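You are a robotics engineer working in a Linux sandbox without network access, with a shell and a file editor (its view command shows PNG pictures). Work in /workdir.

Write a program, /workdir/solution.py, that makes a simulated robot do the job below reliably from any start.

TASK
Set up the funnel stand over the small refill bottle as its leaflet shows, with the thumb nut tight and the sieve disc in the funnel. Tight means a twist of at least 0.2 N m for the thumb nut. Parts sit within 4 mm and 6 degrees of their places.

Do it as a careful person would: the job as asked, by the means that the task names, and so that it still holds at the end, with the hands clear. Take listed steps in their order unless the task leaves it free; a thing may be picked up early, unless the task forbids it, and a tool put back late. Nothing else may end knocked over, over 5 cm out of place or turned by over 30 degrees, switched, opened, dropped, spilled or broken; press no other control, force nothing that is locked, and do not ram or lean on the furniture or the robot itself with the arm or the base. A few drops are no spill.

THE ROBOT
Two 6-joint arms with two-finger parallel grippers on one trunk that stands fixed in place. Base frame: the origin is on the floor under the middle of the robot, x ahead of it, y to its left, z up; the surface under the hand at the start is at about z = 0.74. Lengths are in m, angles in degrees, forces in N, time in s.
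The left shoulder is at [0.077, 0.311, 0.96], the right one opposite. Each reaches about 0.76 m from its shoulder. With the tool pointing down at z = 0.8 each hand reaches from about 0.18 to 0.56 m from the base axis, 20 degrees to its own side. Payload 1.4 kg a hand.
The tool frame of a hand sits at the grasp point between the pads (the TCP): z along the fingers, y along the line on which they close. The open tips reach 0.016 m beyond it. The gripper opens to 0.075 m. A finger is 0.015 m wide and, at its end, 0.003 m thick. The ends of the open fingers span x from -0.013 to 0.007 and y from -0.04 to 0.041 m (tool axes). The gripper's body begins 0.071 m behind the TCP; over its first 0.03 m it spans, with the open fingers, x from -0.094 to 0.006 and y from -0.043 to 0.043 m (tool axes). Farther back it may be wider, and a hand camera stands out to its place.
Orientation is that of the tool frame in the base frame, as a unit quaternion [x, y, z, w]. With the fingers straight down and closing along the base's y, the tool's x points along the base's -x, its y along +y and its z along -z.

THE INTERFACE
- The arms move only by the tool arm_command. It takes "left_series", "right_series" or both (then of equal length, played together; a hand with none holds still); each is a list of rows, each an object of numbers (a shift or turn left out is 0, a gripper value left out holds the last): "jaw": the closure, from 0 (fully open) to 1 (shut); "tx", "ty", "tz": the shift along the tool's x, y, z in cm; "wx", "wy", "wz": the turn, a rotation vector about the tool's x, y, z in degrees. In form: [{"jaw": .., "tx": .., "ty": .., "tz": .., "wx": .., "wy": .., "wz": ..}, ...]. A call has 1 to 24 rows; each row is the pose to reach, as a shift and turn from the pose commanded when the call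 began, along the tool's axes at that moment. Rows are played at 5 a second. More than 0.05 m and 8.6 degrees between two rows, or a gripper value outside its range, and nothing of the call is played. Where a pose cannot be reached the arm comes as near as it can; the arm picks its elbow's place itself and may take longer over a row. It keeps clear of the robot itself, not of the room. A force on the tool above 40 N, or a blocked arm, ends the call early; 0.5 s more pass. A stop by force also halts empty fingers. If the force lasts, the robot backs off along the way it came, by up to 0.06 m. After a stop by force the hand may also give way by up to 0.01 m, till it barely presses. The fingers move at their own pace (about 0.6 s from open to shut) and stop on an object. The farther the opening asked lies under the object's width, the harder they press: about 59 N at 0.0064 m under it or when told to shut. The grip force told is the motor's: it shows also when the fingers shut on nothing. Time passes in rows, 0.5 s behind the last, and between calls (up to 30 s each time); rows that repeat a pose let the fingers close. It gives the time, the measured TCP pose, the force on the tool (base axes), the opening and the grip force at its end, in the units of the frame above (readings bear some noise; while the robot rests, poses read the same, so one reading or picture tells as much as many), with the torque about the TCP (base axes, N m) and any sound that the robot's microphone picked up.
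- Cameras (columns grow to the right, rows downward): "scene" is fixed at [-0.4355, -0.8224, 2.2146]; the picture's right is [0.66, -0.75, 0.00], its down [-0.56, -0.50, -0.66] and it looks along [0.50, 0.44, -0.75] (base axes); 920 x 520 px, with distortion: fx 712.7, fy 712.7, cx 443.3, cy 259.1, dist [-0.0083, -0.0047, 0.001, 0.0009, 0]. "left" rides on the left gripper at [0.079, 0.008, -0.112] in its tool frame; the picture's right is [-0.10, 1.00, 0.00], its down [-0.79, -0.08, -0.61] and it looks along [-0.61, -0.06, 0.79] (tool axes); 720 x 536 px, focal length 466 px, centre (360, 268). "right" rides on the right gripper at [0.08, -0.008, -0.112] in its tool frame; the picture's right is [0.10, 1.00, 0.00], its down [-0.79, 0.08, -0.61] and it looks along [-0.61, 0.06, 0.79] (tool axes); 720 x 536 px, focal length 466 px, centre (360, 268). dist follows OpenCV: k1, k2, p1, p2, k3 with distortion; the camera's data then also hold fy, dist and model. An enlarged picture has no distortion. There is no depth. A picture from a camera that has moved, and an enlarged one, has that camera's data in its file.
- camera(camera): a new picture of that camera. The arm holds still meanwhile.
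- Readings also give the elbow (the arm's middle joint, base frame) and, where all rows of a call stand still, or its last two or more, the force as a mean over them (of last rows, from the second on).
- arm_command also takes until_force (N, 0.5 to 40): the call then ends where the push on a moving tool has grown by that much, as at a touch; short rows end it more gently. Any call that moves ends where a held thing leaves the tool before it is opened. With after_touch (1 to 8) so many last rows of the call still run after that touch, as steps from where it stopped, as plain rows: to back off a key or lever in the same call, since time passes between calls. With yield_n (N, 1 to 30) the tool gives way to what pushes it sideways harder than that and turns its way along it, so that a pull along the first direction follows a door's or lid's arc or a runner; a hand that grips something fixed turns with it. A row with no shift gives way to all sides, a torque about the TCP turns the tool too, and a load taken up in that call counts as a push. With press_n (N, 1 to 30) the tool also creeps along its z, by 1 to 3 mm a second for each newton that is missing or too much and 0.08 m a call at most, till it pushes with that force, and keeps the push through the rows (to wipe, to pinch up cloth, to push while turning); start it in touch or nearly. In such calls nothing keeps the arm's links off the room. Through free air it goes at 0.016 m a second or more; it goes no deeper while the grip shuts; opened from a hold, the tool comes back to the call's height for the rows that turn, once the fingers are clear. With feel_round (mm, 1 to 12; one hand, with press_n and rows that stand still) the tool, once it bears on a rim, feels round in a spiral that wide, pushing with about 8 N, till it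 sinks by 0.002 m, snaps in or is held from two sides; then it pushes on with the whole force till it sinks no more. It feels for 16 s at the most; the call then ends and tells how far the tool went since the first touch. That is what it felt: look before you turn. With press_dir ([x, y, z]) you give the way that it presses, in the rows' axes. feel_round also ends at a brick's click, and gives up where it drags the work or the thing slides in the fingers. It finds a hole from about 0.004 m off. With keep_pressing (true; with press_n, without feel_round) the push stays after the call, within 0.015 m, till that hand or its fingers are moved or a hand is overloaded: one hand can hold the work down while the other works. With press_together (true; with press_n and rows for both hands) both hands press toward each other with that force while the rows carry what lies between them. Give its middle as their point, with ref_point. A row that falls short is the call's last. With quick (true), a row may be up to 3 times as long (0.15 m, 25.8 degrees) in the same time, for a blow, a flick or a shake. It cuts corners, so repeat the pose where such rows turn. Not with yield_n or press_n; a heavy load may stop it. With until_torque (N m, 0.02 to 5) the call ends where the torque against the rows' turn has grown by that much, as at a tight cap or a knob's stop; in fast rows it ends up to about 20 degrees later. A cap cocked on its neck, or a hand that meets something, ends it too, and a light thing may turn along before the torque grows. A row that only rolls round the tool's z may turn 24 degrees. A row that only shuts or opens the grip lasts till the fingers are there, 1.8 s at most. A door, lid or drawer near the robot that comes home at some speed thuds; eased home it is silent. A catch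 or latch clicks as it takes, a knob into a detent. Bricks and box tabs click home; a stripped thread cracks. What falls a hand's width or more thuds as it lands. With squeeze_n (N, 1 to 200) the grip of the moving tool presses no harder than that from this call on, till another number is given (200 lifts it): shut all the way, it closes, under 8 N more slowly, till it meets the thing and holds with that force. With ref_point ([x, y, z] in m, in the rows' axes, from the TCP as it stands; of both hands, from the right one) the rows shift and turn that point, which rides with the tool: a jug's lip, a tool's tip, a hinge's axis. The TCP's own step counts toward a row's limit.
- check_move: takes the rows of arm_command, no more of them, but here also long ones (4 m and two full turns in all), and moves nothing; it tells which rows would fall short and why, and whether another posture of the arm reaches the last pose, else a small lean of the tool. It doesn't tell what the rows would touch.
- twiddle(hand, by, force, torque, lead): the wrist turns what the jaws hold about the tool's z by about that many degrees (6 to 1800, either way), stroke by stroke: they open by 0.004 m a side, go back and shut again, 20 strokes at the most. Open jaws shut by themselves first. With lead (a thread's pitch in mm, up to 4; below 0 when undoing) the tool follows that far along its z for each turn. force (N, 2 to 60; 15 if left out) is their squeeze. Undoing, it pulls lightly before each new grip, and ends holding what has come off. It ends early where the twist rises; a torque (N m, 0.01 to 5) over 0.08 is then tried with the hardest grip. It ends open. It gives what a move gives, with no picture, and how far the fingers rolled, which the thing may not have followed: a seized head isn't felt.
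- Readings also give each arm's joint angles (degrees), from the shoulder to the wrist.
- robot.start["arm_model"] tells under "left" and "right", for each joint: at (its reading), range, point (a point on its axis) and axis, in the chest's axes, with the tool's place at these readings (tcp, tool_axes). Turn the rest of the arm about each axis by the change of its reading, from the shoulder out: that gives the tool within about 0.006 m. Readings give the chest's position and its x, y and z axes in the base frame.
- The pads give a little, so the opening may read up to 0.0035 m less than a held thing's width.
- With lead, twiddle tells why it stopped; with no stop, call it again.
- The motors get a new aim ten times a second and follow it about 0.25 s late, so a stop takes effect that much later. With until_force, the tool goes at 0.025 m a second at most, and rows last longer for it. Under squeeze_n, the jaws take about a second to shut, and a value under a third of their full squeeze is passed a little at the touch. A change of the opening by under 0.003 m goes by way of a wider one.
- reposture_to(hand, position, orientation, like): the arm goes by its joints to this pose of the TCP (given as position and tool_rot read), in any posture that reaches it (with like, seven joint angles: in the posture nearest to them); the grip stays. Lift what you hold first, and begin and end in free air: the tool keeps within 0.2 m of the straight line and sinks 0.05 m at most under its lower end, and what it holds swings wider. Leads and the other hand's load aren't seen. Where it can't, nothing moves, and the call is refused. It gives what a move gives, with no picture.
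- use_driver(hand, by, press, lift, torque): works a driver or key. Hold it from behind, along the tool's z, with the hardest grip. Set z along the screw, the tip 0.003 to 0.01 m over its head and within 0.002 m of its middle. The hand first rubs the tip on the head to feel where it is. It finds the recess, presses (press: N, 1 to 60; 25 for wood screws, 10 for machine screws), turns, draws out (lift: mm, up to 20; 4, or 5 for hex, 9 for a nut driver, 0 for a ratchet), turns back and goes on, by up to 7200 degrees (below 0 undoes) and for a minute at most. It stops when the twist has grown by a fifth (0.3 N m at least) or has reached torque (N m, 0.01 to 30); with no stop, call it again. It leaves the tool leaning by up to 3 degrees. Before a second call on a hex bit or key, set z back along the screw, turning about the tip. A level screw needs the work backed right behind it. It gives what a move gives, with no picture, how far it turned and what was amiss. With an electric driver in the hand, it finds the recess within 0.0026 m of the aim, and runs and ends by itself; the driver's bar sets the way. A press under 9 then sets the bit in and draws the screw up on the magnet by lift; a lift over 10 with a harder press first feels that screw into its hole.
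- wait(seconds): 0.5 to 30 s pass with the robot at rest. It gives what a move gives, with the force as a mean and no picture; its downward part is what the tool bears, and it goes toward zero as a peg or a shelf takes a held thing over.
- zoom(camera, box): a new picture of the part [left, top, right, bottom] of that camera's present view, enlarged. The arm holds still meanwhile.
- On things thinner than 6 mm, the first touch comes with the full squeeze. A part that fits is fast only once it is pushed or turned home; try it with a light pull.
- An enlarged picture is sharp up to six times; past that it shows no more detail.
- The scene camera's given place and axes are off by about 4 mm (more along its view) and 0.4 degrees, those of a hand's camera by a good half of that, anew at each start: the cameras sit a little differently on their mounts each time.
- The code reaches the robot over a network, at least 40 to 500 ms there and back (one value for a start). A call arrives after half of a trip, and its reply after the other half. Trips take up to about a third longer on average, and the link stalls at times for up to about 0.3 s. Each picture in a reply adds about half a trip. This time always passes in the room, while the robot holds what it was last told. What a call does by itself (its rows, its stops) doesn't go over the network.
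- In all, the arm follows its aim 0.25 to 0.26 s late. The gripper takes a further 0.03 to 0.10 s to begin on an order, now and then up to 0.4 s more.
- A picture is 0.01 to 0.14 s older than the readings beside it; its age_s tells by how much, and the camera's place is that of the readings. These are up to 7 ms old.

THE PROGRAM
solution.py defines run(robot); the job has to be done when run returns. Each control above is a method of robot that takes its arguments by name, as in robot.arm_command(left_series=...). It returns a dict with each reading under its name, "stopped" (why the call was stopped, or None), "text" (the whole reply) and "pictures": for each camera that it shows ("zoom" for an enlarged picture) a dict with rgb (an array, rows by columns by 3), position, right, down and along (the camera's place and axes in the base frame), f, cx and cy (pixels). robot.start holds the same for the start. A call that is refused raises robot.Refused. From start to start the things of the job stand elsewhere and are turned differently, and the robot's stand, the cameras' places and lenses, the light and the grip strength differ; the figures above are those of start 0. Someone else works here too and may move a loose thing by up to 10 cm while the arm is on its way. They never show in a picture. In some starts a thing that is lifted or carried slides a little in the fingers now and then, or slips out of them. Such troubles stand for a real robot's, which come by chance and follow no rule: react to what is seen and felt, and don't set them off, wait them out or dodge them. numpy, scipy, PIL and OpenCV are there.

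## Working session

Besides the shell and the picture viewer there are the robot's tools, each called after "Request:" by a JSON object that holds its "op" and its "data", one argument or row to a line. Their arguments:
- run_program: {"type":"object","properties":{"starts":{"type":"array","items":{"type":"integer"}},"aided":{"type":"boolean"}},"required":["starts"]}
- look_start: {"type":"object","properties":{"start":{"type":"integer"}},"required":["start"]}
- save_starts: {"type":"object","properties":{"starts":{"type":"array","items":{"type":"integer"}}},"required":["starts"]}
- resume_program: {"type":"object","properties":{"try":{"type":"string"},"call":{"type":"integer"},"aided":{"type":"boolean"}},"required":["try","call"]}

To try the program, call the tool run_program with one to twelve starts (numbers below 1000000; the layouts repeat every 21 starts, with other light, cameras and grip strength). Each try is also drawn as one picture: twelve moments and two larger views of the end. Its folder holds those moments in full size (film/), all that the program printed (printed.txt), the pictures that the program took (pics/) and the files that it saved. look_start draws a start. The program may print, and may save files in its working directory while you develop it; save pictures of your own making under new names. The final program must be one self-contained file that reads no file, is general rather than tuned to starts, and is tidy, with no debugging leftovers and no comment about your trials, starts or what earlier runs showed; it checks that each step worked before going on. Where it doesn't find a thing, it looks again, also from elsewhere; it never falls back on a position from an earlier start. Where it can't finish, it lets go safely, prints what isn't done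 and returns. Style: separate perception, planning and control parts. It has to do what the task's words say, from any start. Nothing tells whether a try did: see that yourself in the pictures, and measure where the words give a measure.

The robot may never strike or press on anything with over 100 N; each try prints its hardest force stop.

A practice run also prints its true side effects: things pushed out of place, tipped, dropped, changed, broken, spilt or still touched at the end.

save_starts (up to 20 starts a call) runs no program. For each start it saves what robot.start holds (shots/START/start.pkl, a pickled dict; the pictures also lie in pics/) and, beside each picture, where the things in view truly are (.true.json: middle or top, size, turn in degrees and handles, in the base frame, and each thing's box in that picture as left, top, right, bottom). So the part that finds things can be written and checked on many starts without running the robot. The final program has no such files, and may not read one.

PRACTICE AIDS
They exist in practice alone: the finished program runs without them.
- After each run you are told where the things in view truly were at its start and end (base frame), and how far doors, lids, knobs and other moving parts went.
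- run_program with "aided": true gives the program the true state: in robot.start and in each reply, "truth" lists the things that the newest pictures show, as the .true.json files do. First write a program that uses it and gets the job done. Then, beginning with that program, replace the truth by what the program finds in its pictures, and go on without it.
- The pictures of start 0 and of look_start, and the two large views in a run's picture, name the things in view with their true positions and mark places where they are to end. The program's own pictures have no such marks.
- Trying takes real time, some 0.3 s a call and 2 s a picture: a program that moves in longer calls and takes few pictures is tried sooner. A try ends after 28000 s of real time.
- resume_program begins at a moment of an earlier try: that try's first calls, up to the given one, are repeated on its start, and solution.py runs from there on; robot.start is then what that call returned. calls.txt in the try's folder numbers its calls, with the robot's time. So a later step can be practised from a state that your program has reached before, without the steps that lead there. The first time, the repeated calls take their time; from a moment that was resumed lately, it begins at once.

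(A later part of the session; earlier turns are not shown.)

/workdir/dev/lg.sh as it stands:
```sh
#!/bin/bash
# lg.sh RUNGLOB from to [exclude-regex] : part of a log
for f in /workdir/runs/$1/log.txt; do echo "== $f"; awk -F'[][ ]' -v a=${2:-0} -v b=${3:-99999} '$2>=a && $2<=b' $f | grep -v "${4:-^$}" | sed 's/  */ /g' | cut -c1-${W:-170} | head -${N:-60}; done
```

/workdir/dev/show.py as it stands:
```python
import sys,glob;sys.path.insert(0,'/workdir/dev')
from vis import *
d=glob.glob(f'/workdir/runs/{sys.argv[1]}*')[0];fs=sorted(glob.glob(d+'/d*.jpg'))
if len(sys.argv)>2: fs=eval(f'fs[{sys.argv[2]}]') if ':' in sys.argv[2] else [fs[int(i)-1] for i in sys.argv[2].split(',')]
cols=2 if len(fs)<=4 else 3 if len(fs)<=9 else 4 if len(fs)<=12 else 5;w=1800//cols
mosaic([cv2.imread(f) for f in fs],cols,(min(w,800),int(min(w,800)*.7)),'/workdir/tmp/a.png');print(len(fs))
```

Request:
{"op": "run_program", "data": {
  "starts": [124,125,126,127,128,129,130,131,132,133,134,141],
  "aided": true
}}

```text
start 124: the program ran to its end; ended at 1326 s after 556 calls; force stops 0; side effects: none; picture: runs/038_start124/film.png
truly, at the start (base frame, m): drip cup middle [0.406, 0.113, 0.749], turned -76.0 degrees; small refill bottle middle [0.364, -0.181, 0.802], turned -175.0 degrees; square post middle [0.539, 0.119, 0.849], turned -107.0 degrees; ring arm middle [0.285, 0.169, 0.746], turned 127.0 degrees; small orange funnel middle [0.391, 0.249, 0.779], turned -50.0 degrees; sieve disc middle [0.527, -0.363, 0.755], turned 111.0 degrees; thumb nut middle [0.234, -0.074, 0.747], turned -88.0 degrees; funnel stand base middle [0.47, -0.05, 0.774], turned -90.0 degrees; funnel holder middle [0.553, 0.167, 0.78], turned -107.0 degrees
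truly, at the end (base frame, m): drip cup middle [0.469, -0.085, 0.767], turned -41.0 degrees; small refill bottle middle [0.47, -0.084, 0.823], turned -115.0 degrees; square post middle [0.47, 0.009, 0.853], turned -90.0 degrees; ring arm middle [0.471, -0.049, 0.926], turned -89.0 degrees; small orange funnel middle [0.472, -0.085, 0.909], turned -139.0 degrees; sieve disc middle [0.472, -0.084, 0.949], turned -160.0 degrees; thumb nut middle [0.47, 0.009, 0.94], turned -68.0 degrees
[56] Setback: the drip cup is not where it was.
[221] Setback: the thumb nut is not where it was.
[556] The funnel stand is set up.
calls 556 time 1325 cpu 82

start 125: the program ran to its end; ended at 1036 s after 575 calls; force stops 0; side effects: none; picture: runs/038_start125/film.png
truly, at the start (base frame, m): drip cup middle [0.414, -0.21, 0.749], turned -23.0 degrees; small refill bottle middle [0.547, -0.246, 0.802], turned 73.0 degrees; square post middle [0.564, 0.147, 0.849], turned -82.0 degrees; ring arm middle [0.387, 0.224, 0.746], turned 54.0 degrees; small orange funnel middle [0.571, 0.326, 0.779], turned -146.0 degrees; sieve disc middle [0.236, -0.217, 0.755], turned -174.0 degrees; thumb nut middle [0.363, 0.017, 0.747], turned 9.0 degrees; funnel holder middle [0.556, 0.197, 0.78], turned -82.0 degrees; funnel stand base middle [0.47, -0.05, 0.774], turned -90.0 degrees
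truly, at the end (base frame, m): drip cup middle [0.471, -0.085, 0.767], turned 37.0 degrees; small refill bottle middle [0.471, -0.084, 0.823], turned 102.0 degrees; square post middle [0.47, 0.009, 0.853], turned -90.0 degrees; ring arm middle [0.47, -0.049, 0.926], turned -90.0 degrees; small orange funnel middle [0.47, -0.085, 0.909], turned 124.0 degrees; sieve disc middle [0.47, -0.084, 0.949], turned 126.0 degrees; thumb nut middle [0.47, 0.009, 0.94], turned 2.0 degrees
[134] Setback: the post cannot be put there as it is held.
[575] The funnel stand is set up.
calls 575 time 1036 cpu 66

start 126: the program ran to its end; ended at 1146 s after 569 calls; force stops 0; side effects: none; picture: runs/038_start126/film.png
truly, at the start (base frame, m): drip cup middle [0.567, -0.464, 0.749], turned -38.0 degrees; small refill bottle middle [0.524, -0.285, 0.802], turned 33.0 degrees; square post middle [0.573, 0.097, 0.849], turned -66.0 degrees; ring arm middle [0.319, 0.047, 0.746], turned -179.0 degrees; small orange funnel middle [0.433, 0.21, 0.779], turned -97.0 degrees; sieve disc middle [0.292, -0.236, 0.755], turned -166.0 degrees; thumb nut middle [0.37, 0.231, 0.747], turned -61.0 degrees; funnel stand base middle [0.52, -0.1, 0.774], turned -90.0 degrees; funnel holder middle [0.553, 0.142, 0.78], turned -66.0 degrees
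truly, at the end (base frame, m): drip cup middle [0.519, -0.135, 0.767], turned 35.0 degrees; small refill bottle middle [0.52, -0.134, 0.823], turned 64.0 degrees; square post middle [0.52, -0.041, 0.853], turned -90.0 degrees; ring arm middle [0.52, -0.099, 0.926], turned -90.0 degrees; small orange funnel middle [0.52, -0.135, 0.909], turned 174.0 degrees; sieve disc middle [0.521, -0.135, 0.949], turned 103.0 degrees; thumb nut middle [0.52, -0.041, 0.94], turned -118.0 degrees
[527] Setback: the sieve disc is not where it was.
[569] The funnel stand is set up.
calls 569 time 1145 cpu 73

start 127: the program ran to its end; ended at 1156 s after 526 calls; force stops 0; side effects: none; picture: runs/038_start127/film.png
truly, at the start (base frame, m): drip cup middle [0.292, 0.0, 0.749], turned 112.0 degrees; small refill bottle middle [0.27, -0.125, 0.802], turned 117.0 degrees; square post middle [0.512, 0.251, 0.849], turned -83.0 degrees; ring arm middle [0.294, 0.173, 0.746], turned -111.0 degrees; small orange funnel middle [0.364, 0.249, 0.779], turned 73.0 degrees; sieve disc middle [0.406, -0.206, 0.755], turned -53.0 degrees; thumb nut middle [0.597, 0.166, 0.747], turned -99.0 degrees; funnel holder middle [0.506, 0.3, 0.78], turned -83.0 degrees; funnel stand base middle [0.47, 0.0, 0.774], turned -90.0 degrees
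truly, at the end (base frame, m): drip cup middle [0.47, -0.035, 0.767], turned -175.0 degrees; small refill bottle middle [0.47, -0.035, 0.823], turned 41.0 degrees; square post middle [0.47, 0.059, 0.853], turned -90.0 degrees; ring arm middle [0.47, 0.001, 0.926], turned -90.0 degrees; small orange funnel middle [0.471, -0.036, 0.909], turned 43.0 degrees; sieve disc middle [0.472, -0.036, 0.949], turned 22.0 degrees; thumb nut middle [0.47, 0.059, 0.94], turned -167.0 degrees; funnel holder middle [0.505, 0.3, 0.78], turned -83.0 degrees
[526] The funnel stand is set up.
calls 526 time 1156 cpu 67

start 128: the program ran to its end; ended at 1155 s after 512 calls; force stops 0; side effects: none; picture: runs/038_start128/film.png
truly, at the start (base frame, m): drip cup middle [0.393, -0.144, 0.749], turned -53.0 degrees; small refill bottle middle [0.349, -0.263, 0.802], turned 73.0 degrees; square post middle [0.53, 0.082, 0.849], turned -70.0 degrees; ring arm middle [0.324, 0.032, 0.746], turned 125.0 degrees; small orange funnel middle [0.535, 0.296, 0.779], turned -61.0 degrees; sieve disc middle [0.542, -0.33, 0.755], turned -127.0 degrees; thumb nut middle [0.372, 0.227, 0.747], turned 24.0 degrees; funnel holder middle [0.513, 0.129, 0.78], turned -70.0 degrees; funnel stand base middle [0.52, -0.1, 0.774], turned -90.0 degrees
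truly, at the end (base frame, m): drip cup middle [0.52, -0.135, 0.767], turned -112.0 degrees; small refill bottle middle [0.52, -0.135, 0.823], turned 148.0 degrees; square post middle [0.52, -0.041, 0.853], turned -90.0 degrees; ring arm middle [0.52, -0.099, 0.926], turned -90.0 degrees; small orange funnel middle [0.52, -0.135, 0.909], turned -150.0 degrees; sieve disc middle [0.521, -0.134, 0.949], turned -67.0 degrees; thumb nut middle [0.52, -0.041, 0.94], turned -59.0 degrees
[215] Setback: the ring arm does not sit right.
[512] The funnel stand is set up.
calls 512 time 1155 cpu 76

start 129: the program ran to its end; ended at 1098 s after 578 calls; force stops 0; side effects: none; picture: runs/038_start129/film.png
truly, at the start (base frame, m): drip cup middle [0.403, -0.156, 0.749], turned 159.0 degrees; small refill bottle middle [0.427, -0.366, 0.802], turned 73.0 degrees; square post middle [0.628, 0.014, 0.849], turned -93.0 degrees; ring arm middle [0.496, 0.077, 0.746], turned 79.0 degrees; small orange funnel middle [0.518, 0.21, 0.779], turned -115.0 degrees; sieve disc middle [0.508, -0.342, 0.755], turned 70.0 degrees; thumb nut middle [0.591, -0.379, 0.747], turned -56.0 degrees
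truly, at the end (base frame, m): drip cup middle [0.57, -0.235, 0.767], turned 84.0 degrees; small refill bottle middle [0.571, -0.234, 0.823], turned 148.0 degrees; square post middle [0.57, -0.141, 0.853], turned -90.0 degrees; ring arm middle [0.571, -0.199, 0.926], turned -89.0 degrees; small orange funnel middle [0.572, -0.235, 0.909], turned -150.0 degrees; sieve disc middle [0.573, -0.234, 0.949], turned 10.0 degrees; thumb nut middle [0.57, -0.141, 0.94], turned -36.0 degrees
[578] The funnel stand is set up.
calls 578 time 1098 cpu 144

start 130: the program ran to its end; ended at 1080 s after 615 calls; force stops 1, the hardest at 40 N; side effects: fs holder tipped; picture: runs/038_start130/film.png
truly, at the start (base frame, m): drip cup middle [0.311, -0.179, 0.749], turned 148.0 degrees; small refill bottle middle [0.205, -0.448, 0.802], turned 176.0 degrees; square post middle [0.655, 0.021, 0.849], turned -155.0 degrees; ring arm middle [0.403, 0.004, 0.746], turned -144.0 degrees; small orange funnel middle [0.465, 0.054, 0.779], turned -84.0 degrees; sieve disc middle [0.424, -0.298, 0.755], turned -3.0 degrees; thumb nut middle [0.616, -0.18, 0.747], turned 38.0 degrees; funnel stand base middle [0.509, -0.156, 0.774], turned -135.0 degrees; funnel stand leaflet middle [0.722, -0.323, 0.873], turned -134.0 degrees
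truly, at the end (base frame, m): drip cup middle [0.484, -0.18, 0.767], turned 88.0 degrees; small refill bottle middle [0.484, -0.179, 0.823], turned -139.0 degrees; square post middle [0.551, -0.114, 0.853], turned -135.0 degrees; ring arm middle [0.51, -0.156, 0.926], turned -134.0 degrees; small orange funnel middle [0.486, -0.181, 0.909], turned -48.0 degrees; sieve disc middle [0.485, -0.18, 0.949], turned -62.0 degrees; thumb nut middle [0.55, -0.114, 0.94], turned -33.0 degrees
[512] Setback: the funnel could not be lined up with its place.
[515] Setback: the left arm did not get through (it fell short).
[516] Setback: the left arm did not get through (it fell short).
[517] Setback: the left arm did not get through (stopped in row 3 (left hand): the force on the 
[615] The funnel stand is set up.
calls 615 time 1080 cpu 82

start 131: the program ran to its end; ended at 974 s after 484 calls; force stops 0; side effects: none; picture: runs/038_start131/film.png
truly, at the start (base frame, m): drip cup middle [0.413, -0.241, 0.749], turned -73.0 degrees; small refill bottle middle [0.327, -0.138, 0.802], turned -178.0 degrees; square post middle [0.593, 0.15, 0.849], turned -71.0 degrees; ring arm middle [0.35, 0.149, 0.746], turned -104.0 degrees; small orange funnel middle [0.637, -0.127, 0.779], turned 148.0 degrees; sieve disc middle [0.523, -0.405, 0.755], turned 180.0 degrees; thumb nut middle [0.379, -0.008, 0.747], turned 145.0 degrees; funnel stand base middle [0.52, -0.1, 0.774], turned -90.0 degrees; funnel holder middle [0.576, 0.197, 0.78], turned -71.0 degrees
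truly, at the end (base frame, m): drip cup middle [0.52, -0.135, 0.767], turned -19.0 degrees; small refill bottle middle [0.52, -0.135, 0.823], turned 107.0 degrees; square post middle [0.52, -0.041, 0.853], turned -90.0 degrees; ring arm middle [0.519, -0.099, 0.926], turned -91.0 degrees; small orange funnel middle [0.518, -0.136, 0.909], turned 149.0 degrees; sieve disc middle [0.517, -0.136, 0.949], turned -91.0 degrees; thumb nut middle [0.52, -0.041, 0.94], turned -176.0 degrees
[55] Setback: the drip cup is not where it was.
[484] The funnel stand is set up.
calls 484 time 973 cpu 67

start 132: the program ran to its end; ended at 1288 s after 764 calls; force stops 0; side effects: none; picture: runs/038_start132/film.png
truly, at the start (base frame, m): drip cup middle [0.477, -0.298, 0.749], turned 65.0 degrees; small refill bottle middle [0.367, -0.161, 0.802], turned 109.0 degrees; square post middle [0.67, 0.131, 0.849], turned -53.0 degrees; ring arm middle [0.487, 0.244, 0.746], turned 105.0 degrees; small orange funnel middle [0.45, 0.288, 0.791], turned 28.0 degrees; sieve disc middle [0.63, -0.248, 0.755], turned -23.0 degrees; thumb nut middle [0.506, 0.101, 0.747], turned 28.0 degrees; funnel holder middle [0.64, 0.171, 0.78], turned -53.0 degrees; funnel stand base middle [0.57, -0.05, 0.774], turned -90.0 degrees
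truly, at the end (base frame, m): drip cup middle [0.57, -0.085, 0.767], turned 128.0 degrees; small refill bottle middle [0.57, -0.084, 0.823], turned 34.0 degrees; square post middle [0.57, 0.009, 0.853], turned 0.0 degrees; ring arm middle [0.57, -0.049, 0.926], turned -90.0 degrees; small orange funnel middle [0.571, -0.085, 0.909], turned -106.0 degrees; sieve disc middle [0.572, -0.084, 0.949], turned 7.0 degrees; thumb nut middle [0.57, 0.009, 0.94], turned -83.0 degrees
[59] Setback: the drip cup is not where it was.
[764] The funnel stand is set up.
calls 764 time 1288 cpu 84

start 133: the program ran to its end; ended at 1189 s after 613 calls; force stops 0; side effects: none; picture: runs/038_start133/film.png
truly, at the start (base frame, m): drip cup middle [0.312, -0.021, 0.749], turned -117.0 degrees; small refill bottle middle [0.349, -0.147, 0.802], turned 163.0 degrees; square post middle [0.553, 0.151, 0.849], turned -69.0 degrees; ring arm middle [0.306, 0.188, 0.746], turned 78.0 degrees; small orange funnel middle [0.575, -0.043, 0.779], turned -15.0 degrees; sieve disc middle [0.49, -0.375, 0.755], turned 71.0 degrees; thumb nut middle [0.346, -0.245, 0.747], turned 113.0 degrees; funnel holder middle [0.535, 0.197, 0.78], turned -69.0 degrees; funnel stand base middle [0.47, -0.05, 0.774], turned -90.0 degrees
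truly, at the end (base frame, m): drip cup middle [0.469, -0.084, 0.767], turned -42.0 degrees; small refill bottle middle [0.469, -0.085, 0.823], turned 101.0 degrees; square post middle [0.47, 0.009, 0.853], turned -90.0 degrees; ring arm middle [0.471, -0.049, 0.926], turned -90.0 degrees; small orange funnel middle [0.472, -0.085, 0.909], turned -14.0 degrees; sieve disc middle [0.473, -0.085, 0.949], turned 177.0 degrees; thumb nut middle [0.47, 0.009, 0.94], turned 160.0 degrees; funnel holder middle [0.534, 0.197, 0.78], turned -69.0 degrees
[123] Setback: the post is not where it was.
[131] Setback: there is no way to take the post.
[150] Setback: the post is not where it was.
[162] Setback: the post is not where it was.
[170] Setback: there is no way to take the post.
[613] The funnel stand is set up.
calls 613 time 1189 cpu 98

start 134: the program ran to its end; ended at 944 s after 498 calls; force stops 0; side effects: none; picture: runs/038_start134/film.png
truly, at the start (base frame, m): drip cup middle [0.274, -0.074, 0.749], turned 165.0 degrees; small refill bottle middle [0.412, -0.298, 0.802], turned 21.0 degrees; square post middle [0.541, 0.176, 0.849], turned -73.0 degrees; ring arm middle [0.307, 0.23, 0.746], turned 175.0 degrees; small orange funnel middle [0.504, 0.105, 0.779], turned -172.0 degrees; sieve disc middle [0.366, -0.064, 0.755], turned 9.0 degrees; thumb nut middle [0.3, 0.116, 0.747], turned -37.0 degrees; funnel stand base middle [0.47, -0.05, 0.774], turned -90.0 degrees; funnel holder middle [0.526, 0.224, 0.78], turned -73.0 degrees; funnel stand leaflet middle [0.683, -0.122, 0.873], turned -93.0 degrees
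truly, at the end (base frame, m): drip cup middle [0.471, -0.084, 0.767], turned -90.0 degrees; small refill bottle middle [0.471, -0.085, 0.823], turned 94.0 degrees; square post middle [0.47, 0.01, 0.853], turned -90.0 degrees; ring arm middle [0.47, -0.049, 0.926], turned -90.0 degrees; small orange funnel middle [0.47, -0.086, 0.91], turned -157.0 degrees; sieve disc middle [0.47, -0.086, 0.949], turned 38.0 degrees; thumb nut middle [0.47, 0.009, 0.94], turned -151.0 degrees; funnel holder middle [0.526, 0.224, 0.78], turned -73.0 degrees
[498] The funnel stand is set up.
calls 498 time 944 cpu 74

start 141: the program ran to its end; ended at 1193 s after 641 calls; force stops 0; side effects: none; picture: runs/038_start141/film.png
truly, at the start (base frame, m): drip cup middle [0.374, 0.019, 0.749], turned -87.0 degrees; small refill bottle middle [0.49, -0.277, 0.802], turned 39.0 degrees; square post middle [0.56, 0.16, 0.849], turned -90.0 degrees; ring arm middle [0.421, 0.236, 0.746], turned 87.0 degrees; small orange funnel middle [0.484, 0.263, 0.779], turned 8.0 degrees; sieve disc middle [0.39, -0.199, 0.755], turned -17.0 degrees; thumb nut middle [0.506, 0.088, 0.747], turned 147.0 degrees; funnel holder middle [0.56, 0.21, 0.78], turned -90.0 degrees; funnel stand base middle [0.52, -0.05, 0.774], turned -90.0 degrees
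truly, at the end (base frame, m): drip cup middle [0.52, -0.085, 0.767], turned -146.0 degrees; small refill bottle middle [0.52, -0.085, 0.823], turned 98.0 degrees; square post middle [0.52, 0.009, 0.853], turned -90.0 degrees; ring arm middle [0.52, -0.049, 0.926], turned -90.0 degrees; small orange funnel middle [0.52, -0.086, 0.909], turned -127.0 degrees; sieve disc middle [0.518, -0.087, 0.949], turned -78.0 degrees; thumb nut middle [0.52, 0.009, 0.94], turned 121.0 degrees
[641] The funnel stand is set up.
calls 641 time 1192 cpu 79
```

```bash
cd /workdir; W=200 N=70 dev/lg.sh '038_start130' 470 535 'descend\|carry'; awk '$1>=513 && $1<=518' runs/038_start130/raw.txt | cut -c1-330
```

```text
== /workdir/runs/038_start130/log.txt
[470 871s] examine funnel 0.79/0.78 0.77/0.78 ('at', [727.0, 59.0, 760.0], 'tilt', 0, 'd', [-1.8, -2.8, -1.6, 0.0, 0.2, 0.0]) T:[0.734, 0.059, 0.797] y1.0 t0 d71
[472 873s] examine funnel 0.80/0.80 0.81/0.80 ('at', [727.0, 59.0, 760.0], 'tilt', 0, 'd', [-0.6, -0.5, -0.2, -0.1, -0.1, -0.0]) T:[0.734, 0.059, 0.797] y1.0 t0 d72
[476 878s] grip w 57.5 miss [-0.2 -0.3 0.6] shift [-1.5 1.9 -3.6 0.3 0.4 0. ]
[477 880s] MOVED holder [0.696, 0.042, 0.78] -> [0.686, 0.046, 0.84] tilt 3 yaw -157.0 -157.0
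[478 880s] load |59 [ 0.2 0.6 -2.6 0.1 0.4 -0.2] w 57.5 d73
[479 881s] MOVED holder [0.686, 0.046, 0.84] -> [0.684, 0.047, 0.863] tilt 3 yaw -157.0 -157.0
[480 881s] load |59 |60 [ 0.3 -0. -1.2 -0. 0.1 0.1] w 57.5 d74
[481 887s] MOVED holder [0.684, 0.047, 0.863] -> [0.456, -0.16, 0.972] tilt 1 yaw -157.0 149.0
[488 892s] load |45 27 0 |45 27 0 |42 26 0 |38 17 0 |25 27 32 |33 19 0 |22 20 30 |23 23 0 [0. 0. 0. 0. 0. 0.] w 57.5 d75
[488 892s] left 0.00/0.00 0.48/0.78 [ 2.1 -2. -0. 0.2 0.5 -0. ] d76
[488 892s] right 0.18/0.90 0.25/0.33 [ 2. -0.7 -3.2 -0.4 2.7 0. ] d77
[488 892s] scene 0.18/0.63 0.00/0.00 [-0. -0. -0. 0. -0. -0.] d78
[488 892s] gauge funnel [0. 0. 0. 0. 0. 0.] sd inf T:[0.49, -0.184, 0.989] y-54.0 t0
[495 896s] load |48 29 0 |48 29 0 |40 28 0 |31 3 0 |25 19 34 |30 12 0 |25 19 26 |21 22 0 [0. 0. 0. 0. 0. 0.] w 57.5 d79
[495 896s] left 0.00/0.00 0.47/0.74 [ 3. -1.8 0.2 0.2 0.5 0. ] d80
[495 896s] right 0.19/0.92 0.29/0.34 [ 1.2 0.7 -3.4 0.3 0.9 0. ] d81
[495 896s] scene 0.19/0.67 0.00/0.00 [ 0. -0. -0. 0. 0. -0.] d82
[495 896s] gauge funnel [0. 0. 0. 0. 0. 0.] sd inf T:[0.49, -0.184, 0.99] y-54.0 t1
[503 902s] load |50 27 0 |50 27 0 |40 26 23 |39 18 0 |26 27 36 |34 24 0 |26 13 17 |24 23 0 [0. 0. 0. 0. 0. 0.] w 57.5 d83
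[503 902s] left 0.00/0.00 0.50/0.76 [ 2.4 -0.5 -0.4 0. 0.8 -0. ] d84
[503 902s] right 0.17/0.92 0.28/0.34 [ 1.7 -0.9 -3.2 0.2 0.8 0. ] d85
[503 902s] scene 0.29/0.65 0.00/0.00 [ 0. -0. 0. 0. -0. -0.] d86
[503 902s] gauge funnel [0. 0. 0. 0. 0. 0.] sd inf T:[0.487, -0.182, 0.99] y-54.0 t1
[510 906s] load |47 26 0 |47 26 0 |42 27 0 |38 3 0 |23 25 34 |32 17 0 |26 19 24 |25 24 0 [0. 0. 0. 0. 0. 0.] w 57.5 d87
[510 906s] left 0.00/0.00 0.47/0.73 [ 2.4 -1.3 0.1 0. 0.7 -0. ] d88
[510 906s] right 0.16/0.91 0.25/0.36 [ 6.3 -0.4 -4.3 -0.2 1.6 0. ] d89
[510 906s] scene 0.30/0.63 0.00/0.00 [-0. -0. 0. -0. -0. 0.] d90
[510 906s] gauge funnel [0. 0. 0. 0. 0. 0.] sd inf T:[0.488, -0.183, 0.99] y-54.0 t0
[512 906s] PRINT Setback: the funnel could not be lined up with its place.
[512 906s] MOVE cpu 74
[514 916s] MOVED holder [0.454, -0.161, 0.972] -> [0.3, -0.075, 0.841] tilt 61 yaw 148.0 -122.0
[515 917s] PRINT Setback: the left arm did not get through (it fell short).
[515 917s] MOVE cpu 74
[516 918s] MOVED holder [0.3, -0.075, 0.841] -> [0.308, -0.067, 0.842] tilt 66 yaw -122.0 -116.0
[516 918s] PRINT Setback: the left arm did not get through (it fell short).
[516 918s] MOVE cpu 74
[517 920s] MOVED holder [0.308, -0.067, 0.842] -> [0.224, -0.047, 0.776] tilt 99 yaw -116.0 -94.0
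[517 920s] TEXT ['stops so far: 1, the hardest at 40 N', 'stopped in row 3 (left hand): the force on the tool passed its limit at 40 N (the readings are from after the stop); the commanded pose is now
[517 920s] PRINT Setback: the left arm did not get through (stopped in row 3 (left hand): the force on the tool passed its limit at 40 N (the readings are from after the stop); the commanded pose is n
[517 920s] MOVE cpu 74
[518 921s] MOVED holder [0.224, -0.047, 0.776] -> [0.222, -0.048, 0.778] tilt 94 yaw -94.0 -95.0
[518 921s] TEXT ['stops so far: 1, the hardest at 40 N']
[519 922s] TEXT ['stops so far: 1, the hardest at 40 N']
[521 922s] load |51 64 |49 14 |49 14 |51 64 |87 78 |42 0 |85 79 |36 31 |59 32 |35 22 [ -2.4 -1.8 -24.5 0.3 15.5 -0.7] w 57.0 d91
[522 926s] MOVED holder [0.221, -0.048, 0.778] -> [0.225, -0.048, 0.776] tilt 99 yaw -95.0 -95.0
[522 926s] TEXT ['stops so far: 1, the hardest at 40 N']
[524 926s] load |69 85 |69 86 |43 12 |45 10 [ 0.7 -0.1 -0.2 -0. 0.6 0.1] w 57.0 d92
[525 928s] TEXT ['stops so far: 1, the hardest at 40 N']
[526 929s] TEXT ['stops so far: 1, the hardest at 40 N']
[527 929s] TEXT ['stops so far: 1, the hardest at 40 N']
[528 930s] TEXT ['stops so far: 1, the hardest at 40 N']
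[529 931s] TEXT ['stops so far: 1, the hardest at 40 N']
[530 934s] TEXT ['stops so far: 1, the hardest at 40 N']
[531 936s] TEXT ['stops so far: 1, the hardest at 40 N']
[531 936s] insert True
[532 937s] TEXT ['stops so far: 1, the hardest at 40 N']
[533 938s] TEXT ['stops so far: 1, the hardest at 40 N']
[534 940s] TEXT ['stops so far: 1, the hardest at 40 N']
[535 940s] examine funnel 0.53/0.88 0.73/0.88 ('at', [253.0, -20.0, 750.0], 'tilt', 72, 'd', [0.3, 0.2, 5.7, 0.5, 3.0, -1.4]) T:[0.298, -0.019, 0.761] y35.0 t74 d93
[535 940s] MOVE cpu 77
[535 940s] TAKE funnel left 0 lean -12 cost 1.1 -> ring arm
513 right 11 {'tx': 1.33, 'ty': -11.89, 'tz': -4.58, 'wx': 35.76, 'wy': 12.09, 'wz': 22.87} {} [0.2908, -0.4074, 1.0556] [-25.2, -11.9, 0.0, 97.9, 72.0, 89.6, -0.2] [3.7, -0.7, 4.4] [0.01, 0.11, 0.03] ["right joints allow a turn about the tool's z of: [120.0, -120.0]"]
514 left 24 {'tx': 28.88, 'ty': -12.82, 'tz': -6.78, 'wx': -33.22, 'wy': 60.85, 'wz': -69.88} {} [0.3451, -0.063, 0.8506] [45.4, 46.0, 0.0, 70.5, 55.1, 82.4, 43.7] [-1.8, 5.1, 11.0] [-0.16, 0.08, 0.05] ["left joints allow a turn about the tool's z of: [170.0, -70.0]"]
515 left 1 {'tx': -0.0, 'ty': 0.0, 'tz': 0.0, 'wx': -0.0, 'wy': 0.0, 'wz': -0.0} {} [0.3449, -0.0632, 0.8508] [45.4, 46.0, 0.0, 70.5, 55.1, 82.3, 43.7] [1.7, 1.6, 10.3] [-0.06, -0.02, -0.01] ["left joints allow a turn about the tool's z of: [170.0, -70.0]"]
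516 left 3 {'tx': 3.07, 'ty': 3.58, 'tz': 3.67, 'wx': -8.6, 'wy': 6.88, 'wz': -1.21} {} [0.3445, -0.0543, 0.8386] [44.6, 46.5, 0.0, 72.5, 54.3, 82.6, 44.9] [6.6, 1.4, 21.9] [-0.25, 0.2, 0.09] ["left joints allow a turn about the tool's z of: [170.0, -70.0]"]
517 left 3 {'tx': 2.86, 'ty': 2.53, 'tz': 2.75, 'wx': -7.22, 'wy': 6.01, 'wz': 1.15} {} [0.2882, -0.0122, 0.7744] [46.7, 53.3, 0.0, 77.8, 58.8, 84.1, 44.7] [2.3, -2.4, 0.1] [0.08, 0.1, 0.02] ["left joints allow a turn about the tool's z of: [170.0, -70.0]", 'stops so far: 1, the hardest at 40 N', 'stopped in row 3 (left hand): t
518 left 3 {'tx': -2.55, 'ty': -2.34, 'tz': -4.69, 'wx': 7.0, 'wy': -5.96, 'wz': 0.82} {} [0.3198, -0.0376, 0.8083] [45.9, 50.1, 0.0, 73.5, 57.6, 83.7, 44.0] [-0.1, -0.4, -1.5] [0.05, -0.01, 0.01] ["left joints allow a turn about the tool's z of: [170.0, -70.0]", 'stops so far: 1, the hardest at 40 N']
```

```bash
cd /workdir; W=215 N=40 dev/lg.sh '038_start133' 118 200 'descend\|carry\|MOVE cpu'
```

```text
== /workdir/runs/038_start133/log.txt
[121 298s] examine post 0.69/0.68 0.71/0.67 0.53/0.64 ('at', [549.0, 152.0, 757.0], 'tilt', 0, 'd', [-1.0, -0.3, 0.3, -0.1, 0.2, 0.0]) T:[0.553, 0.151, 0.849] y-69.0 t0 d21
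[123 300s] examine post 0.36/0.70 0.33/0.71 0.33/0.71 NONE T:[0.553, 0.151, 0.849] y-69.0 t0 d22
[123 300s] PRINT Setback: the post is not where it was.
[129 315s] find post 2 [621. -29. 772.] 101 T:[0.553, 0.151, 0.849] y-69.0 t0
[131 322s] examine post 0.60/0.70 0.66/0.63 0.52/0.81 ('at', [647.0, -54.0, 749.0], 'tilt', 90, 'd', [26.6, -24.9, -22.8, 11.5, -1.1, 12.7]) T:[0.553, 0.151, 0.849] y-69.0 t0 d23
[131 322s] audit 3 [] [] ['0.00/0.00', '0.85/0.20', '0.00/0.00', '0.00/0.00', '0.87/0.36', '0.80/0.21']
[131 322s] PRINT Setback: there is no way to take the post.
[135 335s] find post 2 [ 634. -107. 766.] 91 T:[0.553, 0.151, 0.849] y-69.0 t0
[137 342s] examine post 0.48/0.21 0.25/0.38 0.51/1.00 NONE T:[0.553, 0.151, 0.849] y-69.0 t0 d24
[140 349s] find post 4 False False T:[0.553, 0.151, 0.849] y-69.0 t0
[143 359s] find post 5 [550. 152. 757.] 0 T:[0.553, 0.151, 0.849] y-69.0 t0
[145 365s] examine post 0.77/0.84 0.77/0.85 0.64/0.88 ('at', [548.0, 153.0, 757.0], 'tilt', 0, 'd', [-2.1, 0.6, -0.2, 0.2, -0.1, -0.2]) T:[0.553, 0.151, 0.849] y-69.0 t0 d25
[145 365s] audit 6 [] [] ['0.00/0.00', '0.87/0.51', '0.00/0.00', '0.90/0.52', '0.00/0.00', '0.00/0.00', '0.00/0.00', '0.84/0.95', '0.79/0.06', '0.86/0.37', '0.00/0.00', '0.00/0.00']
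[145 365s] TAKE post left 1 lean 30 cost 0.4 -> base
[148 371s] examine post 0.69/0.69 0.72/0.68 0.53/0.67 ('at', [549.0, 152.0, 757.0], 'tilt', 0, 'd', [0.6, -0.6, 0.3, -0.1, 0.2, -0.1]) T:[0.553, 0.151, 0.849] y-69.0 t0 d26
[150 373s] examine post 0.35/0.76 0.32/0.70 0.33/0.70 NONE T:[0.553, 0.151, 0.849] y-69.0 t0 d27
[150 373s] PRINT Setback: the post is not where it was.
[156 388s] find post 2 [622. 143. 774.] 97 T:[0.553, 0.151, 0.849] y-69.0 t0
[158 394s] examine post 0.83/0.66 0.84/0.66 0.81/0.72 ('at', [549.0, 155.0, 758.0], 'tilt', 0, 'd', [-73.1, 12.0, -15.4, -96.8, 6.6, -15.8]) T:[0.553, 0.151, 0.849] y-69.0 t0 d28
[158 394s] audit 3 [] [] ['0.00/0.00', '0.88/0.21', '0.00/0.00', '0.00/0.00', '0.90/0.40', '0.72/0.36']
[158 394s] TAKE post left 1 lean 30 cost 0.5 -> base
[160 399s] examine post 0.70/0.67 0.70/0.67 0.53/0.64 ('at', [549.0, 154.0, 758.0], 'tilt', 0, 'd', [0.2, -0.8, -0.1, -0.1, -0.1, 0.3]) T:[0.553, 0.151, 0.849] y-69.0 t0 d29
[162 401s] examine post 0.35/0.67 0.33/0.73 0.33/0.72 NONE T:[0.553, 0.151, 0.849] y-69.0 t0 d30
[162 401s] PRINT Setback: the post is not where it was.
[168 416s] find post 2 [623. 143. 773.] 98 T:[0.553, 0.151, 0.849] y-69.0 t0
[170 421s] examine post 0.47/0.88 0.53/0.66 0.43/0.75 ('at', [654.0, 145.0, 748.0], 'tilt', 90, 'd', [31.2, 1.7, -24.4, -7.3, -8.3, -8.8]) T:[0.553, 0.151, 0.849] y-69.0 t0 d31
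[170 421s] audit 3 [] [] ['0.00/0.00', '0.84/0.20', '0.00/0.00', '0.00/0.00', '0.88/0.36', '0.75/0.41']
[170 421s] PRINT Setback: there is no way to take the post.
[175 435s] find post 2 [548. 153. 758.] 0 T:[0.553, 0.151, 0.849] y-69.0 t0
[177 440s] examine post 0.78/0.84 0.78/0.84 0.65/0.86 ('at', [548.0, 155.0, 758.0], 'tilt', 0, 'd', [-0.3, 1.5, -0.0, -0.1, -0.0, -0.6]) T:[0.553, 0.151, 0.849] y-69.0 t0 d32
[177 440s] audit 3 [] [] ['0.00/0.00', '0.91/0.28', '0.00/0.00', '0.00/0.00', '0.91/0.14', '0.00/0.00']
[177 440s] TAKE post left 0 lean 45 cost 0.7 -> base
[179 446s] examine post 0.77/0.73 0.78/0.72 0.71/0.65 ('at', [549.0, 156.0, 758.0], 'tilt', 0, 'd', [0.5, 1.0, -0.5, 0.0, -0.0, 0.8]) T:[0.553, 0.151, 0.849] y-69.0 t0 d33
[181 447s] examine post 0.84/0.74 0.85/0.74 0.73/0.67 ('at', [548.0, 155.0, 758.0], 'tilt', 1, 'd', [-0.3, -0.6, 0.3, 0.1, 0.0, 0.4]) T:[0.553, 0.151, 0.849] y-69.0 t0 d34
[189 455s] grip w 15.3 miss [-1.1 -0.2 0.7] shift [-0.5 0.3 -0.3 0.1 0.2 0.1]
[191 456s] load |90 |90 |67 |70 |64 |53 [-0.8 0.1 -0.6 -0. -0.2 0. ] w 15.3 d35
[198 465s] load |90 77 87 |90 77 87 |71 75 89 |66 53 69 |62 53 68 |55 51 67 [ 0.4 -0. -0.1 -0. -0.3 0. ] w 15.3 d36
[198 465s] left 0.00/0.00 0.90/0.38 [-0.6 -0. 0.2 0.1 -0.1 -0.1] d37
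[198 465s] right 0.81/0.30 0.77/0.30 [ 4.8 -0.9 -3.5 -0.5 0.6 -0.4] d38
[198 465s] scene 0.73/0.62 0.89/0.42 [-0.7 -1.8 -1.3 -0.2 -0.2 -0.7] d39
```

```bash
cd /workdir; python dev/show.py 038_start133 21,22,23,31; grep -h -A6 "TAKE funnel" runs/03[6-8]_start*/log.txt | grep "TAKE funnel\|grip w\| load" | sed 's/  */ /g' | awk '/TAKE/{t=$5" "$6" "$8} /grip w/{g=$5; s=$0; sub(/.*shift \[ */,"",s); split(s,a," "); z=a[3]} / load/&&g{s=$0; sub(/.*\| *[0-9]+ \[ */,"",s); split(s,b," "); printf "%s w%s dz%s lz%s; ", t,g,z,b[3]; g=""}'
```

```text
4
left 0 23 w56.6 dz0.2 lz-0.9; left 0 38 w56.9 dz0.2 lz-0.6; right 0 30 w56.6 dz0.9 lz-1.2; left 0 45 w56.7 dz-0.5 lz-1.3; left 0 45 w56.1 dz-0.3 lz-1.; right 0 38 w56.8 dz-0.3 lz-1.9; left 0 22 w56.7 dz1.4 lz-1.2; left 0 38 w56.7 dz-2.2 lz-0.8; left 0 60 w56.6 dz-0.2 lz-3.1; left 1 -22 w56.3 dz-0.8 lz-2.3; right 0 -16 w57.0 dz-0.4 lz-1.2; left 0 60 w57.2 dz-1.1 lz-1.9; left 0 67 w56.6 dz0.7 lz-1.1; right 1 45 w57.0 dz0.2 lz-1.3; right 0 -16 w57.3 dz-0.9 lz-1.5; left 0 30 w56.8 dz-2.2 lz-1.; left 0 60 w56.2 dz-0.1 lz-1.5; left 0 22 w57.0 dz-2.8 lz-1.5; left 0 45 w56.4 dz0.2 lz-0.8; left 0 45 w56.3 dz1.7 lz-0.3; left 0 45 w56.5 dz-0.6 lz-1.6; right 0 30 w56.3 dz-0.9 lz-1.9; left 0 22 w56.9 dz-0.7 lz-1.5; left 0 30 w56.7 dz-0.9 lz-0.7; right 0 45 w57.0 dz-0.5 lz-1.9; left 0 57 w56.3 dz1.3 lz-1.2; right 0 23 w57.0 dz0.8 lz-2.6; left 0 38 w56.0 dz-1.5 lz-0.2; left 0 23 w56.5 dz0.1 lz-1.1; left 0 38 w56.9 dz0.2 lz0.7; right 0 30 w57.0 dz0.3 lz-1.5; right 0 45 w57.0 dz-0.2 lz-1.3; left 0 45 w56.0 dz0.9 lz-0.7; right 0 38 w57.2 dz3.2 lz-1.7; left 0 23 w56.6 dz-0.8 lz-1.6; left 0 38 w56.6 dz-0.5 lz-0.2; left 0 60 w56.8 dz-0.2 lz0.1; left 1 -23 w56.5 dz-1.3 lz-0.9; right 0 -16 w56.4 dz-0.9 lz-0.8; left 0 60 w57.0 dz-0.1 lz0.2; left 0 60 w57.5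 dz-3.6 lz-2.6; right 0 53 w56.7 dz3.8 lz-1.1; left 0 30 w56.9 dz-1. lz-1.4; left 0 60 w56.4 dz0.1 lz-2.3; left 0 45 w56.9 dz0.7 lz-1.5; left 0 45 w56.6 dz0.2 lz-1.7; left 0 23 w56.9 dz0.4 lz-2.2; left 0 53 w56.4 dz1.2 lz-2.; 
```

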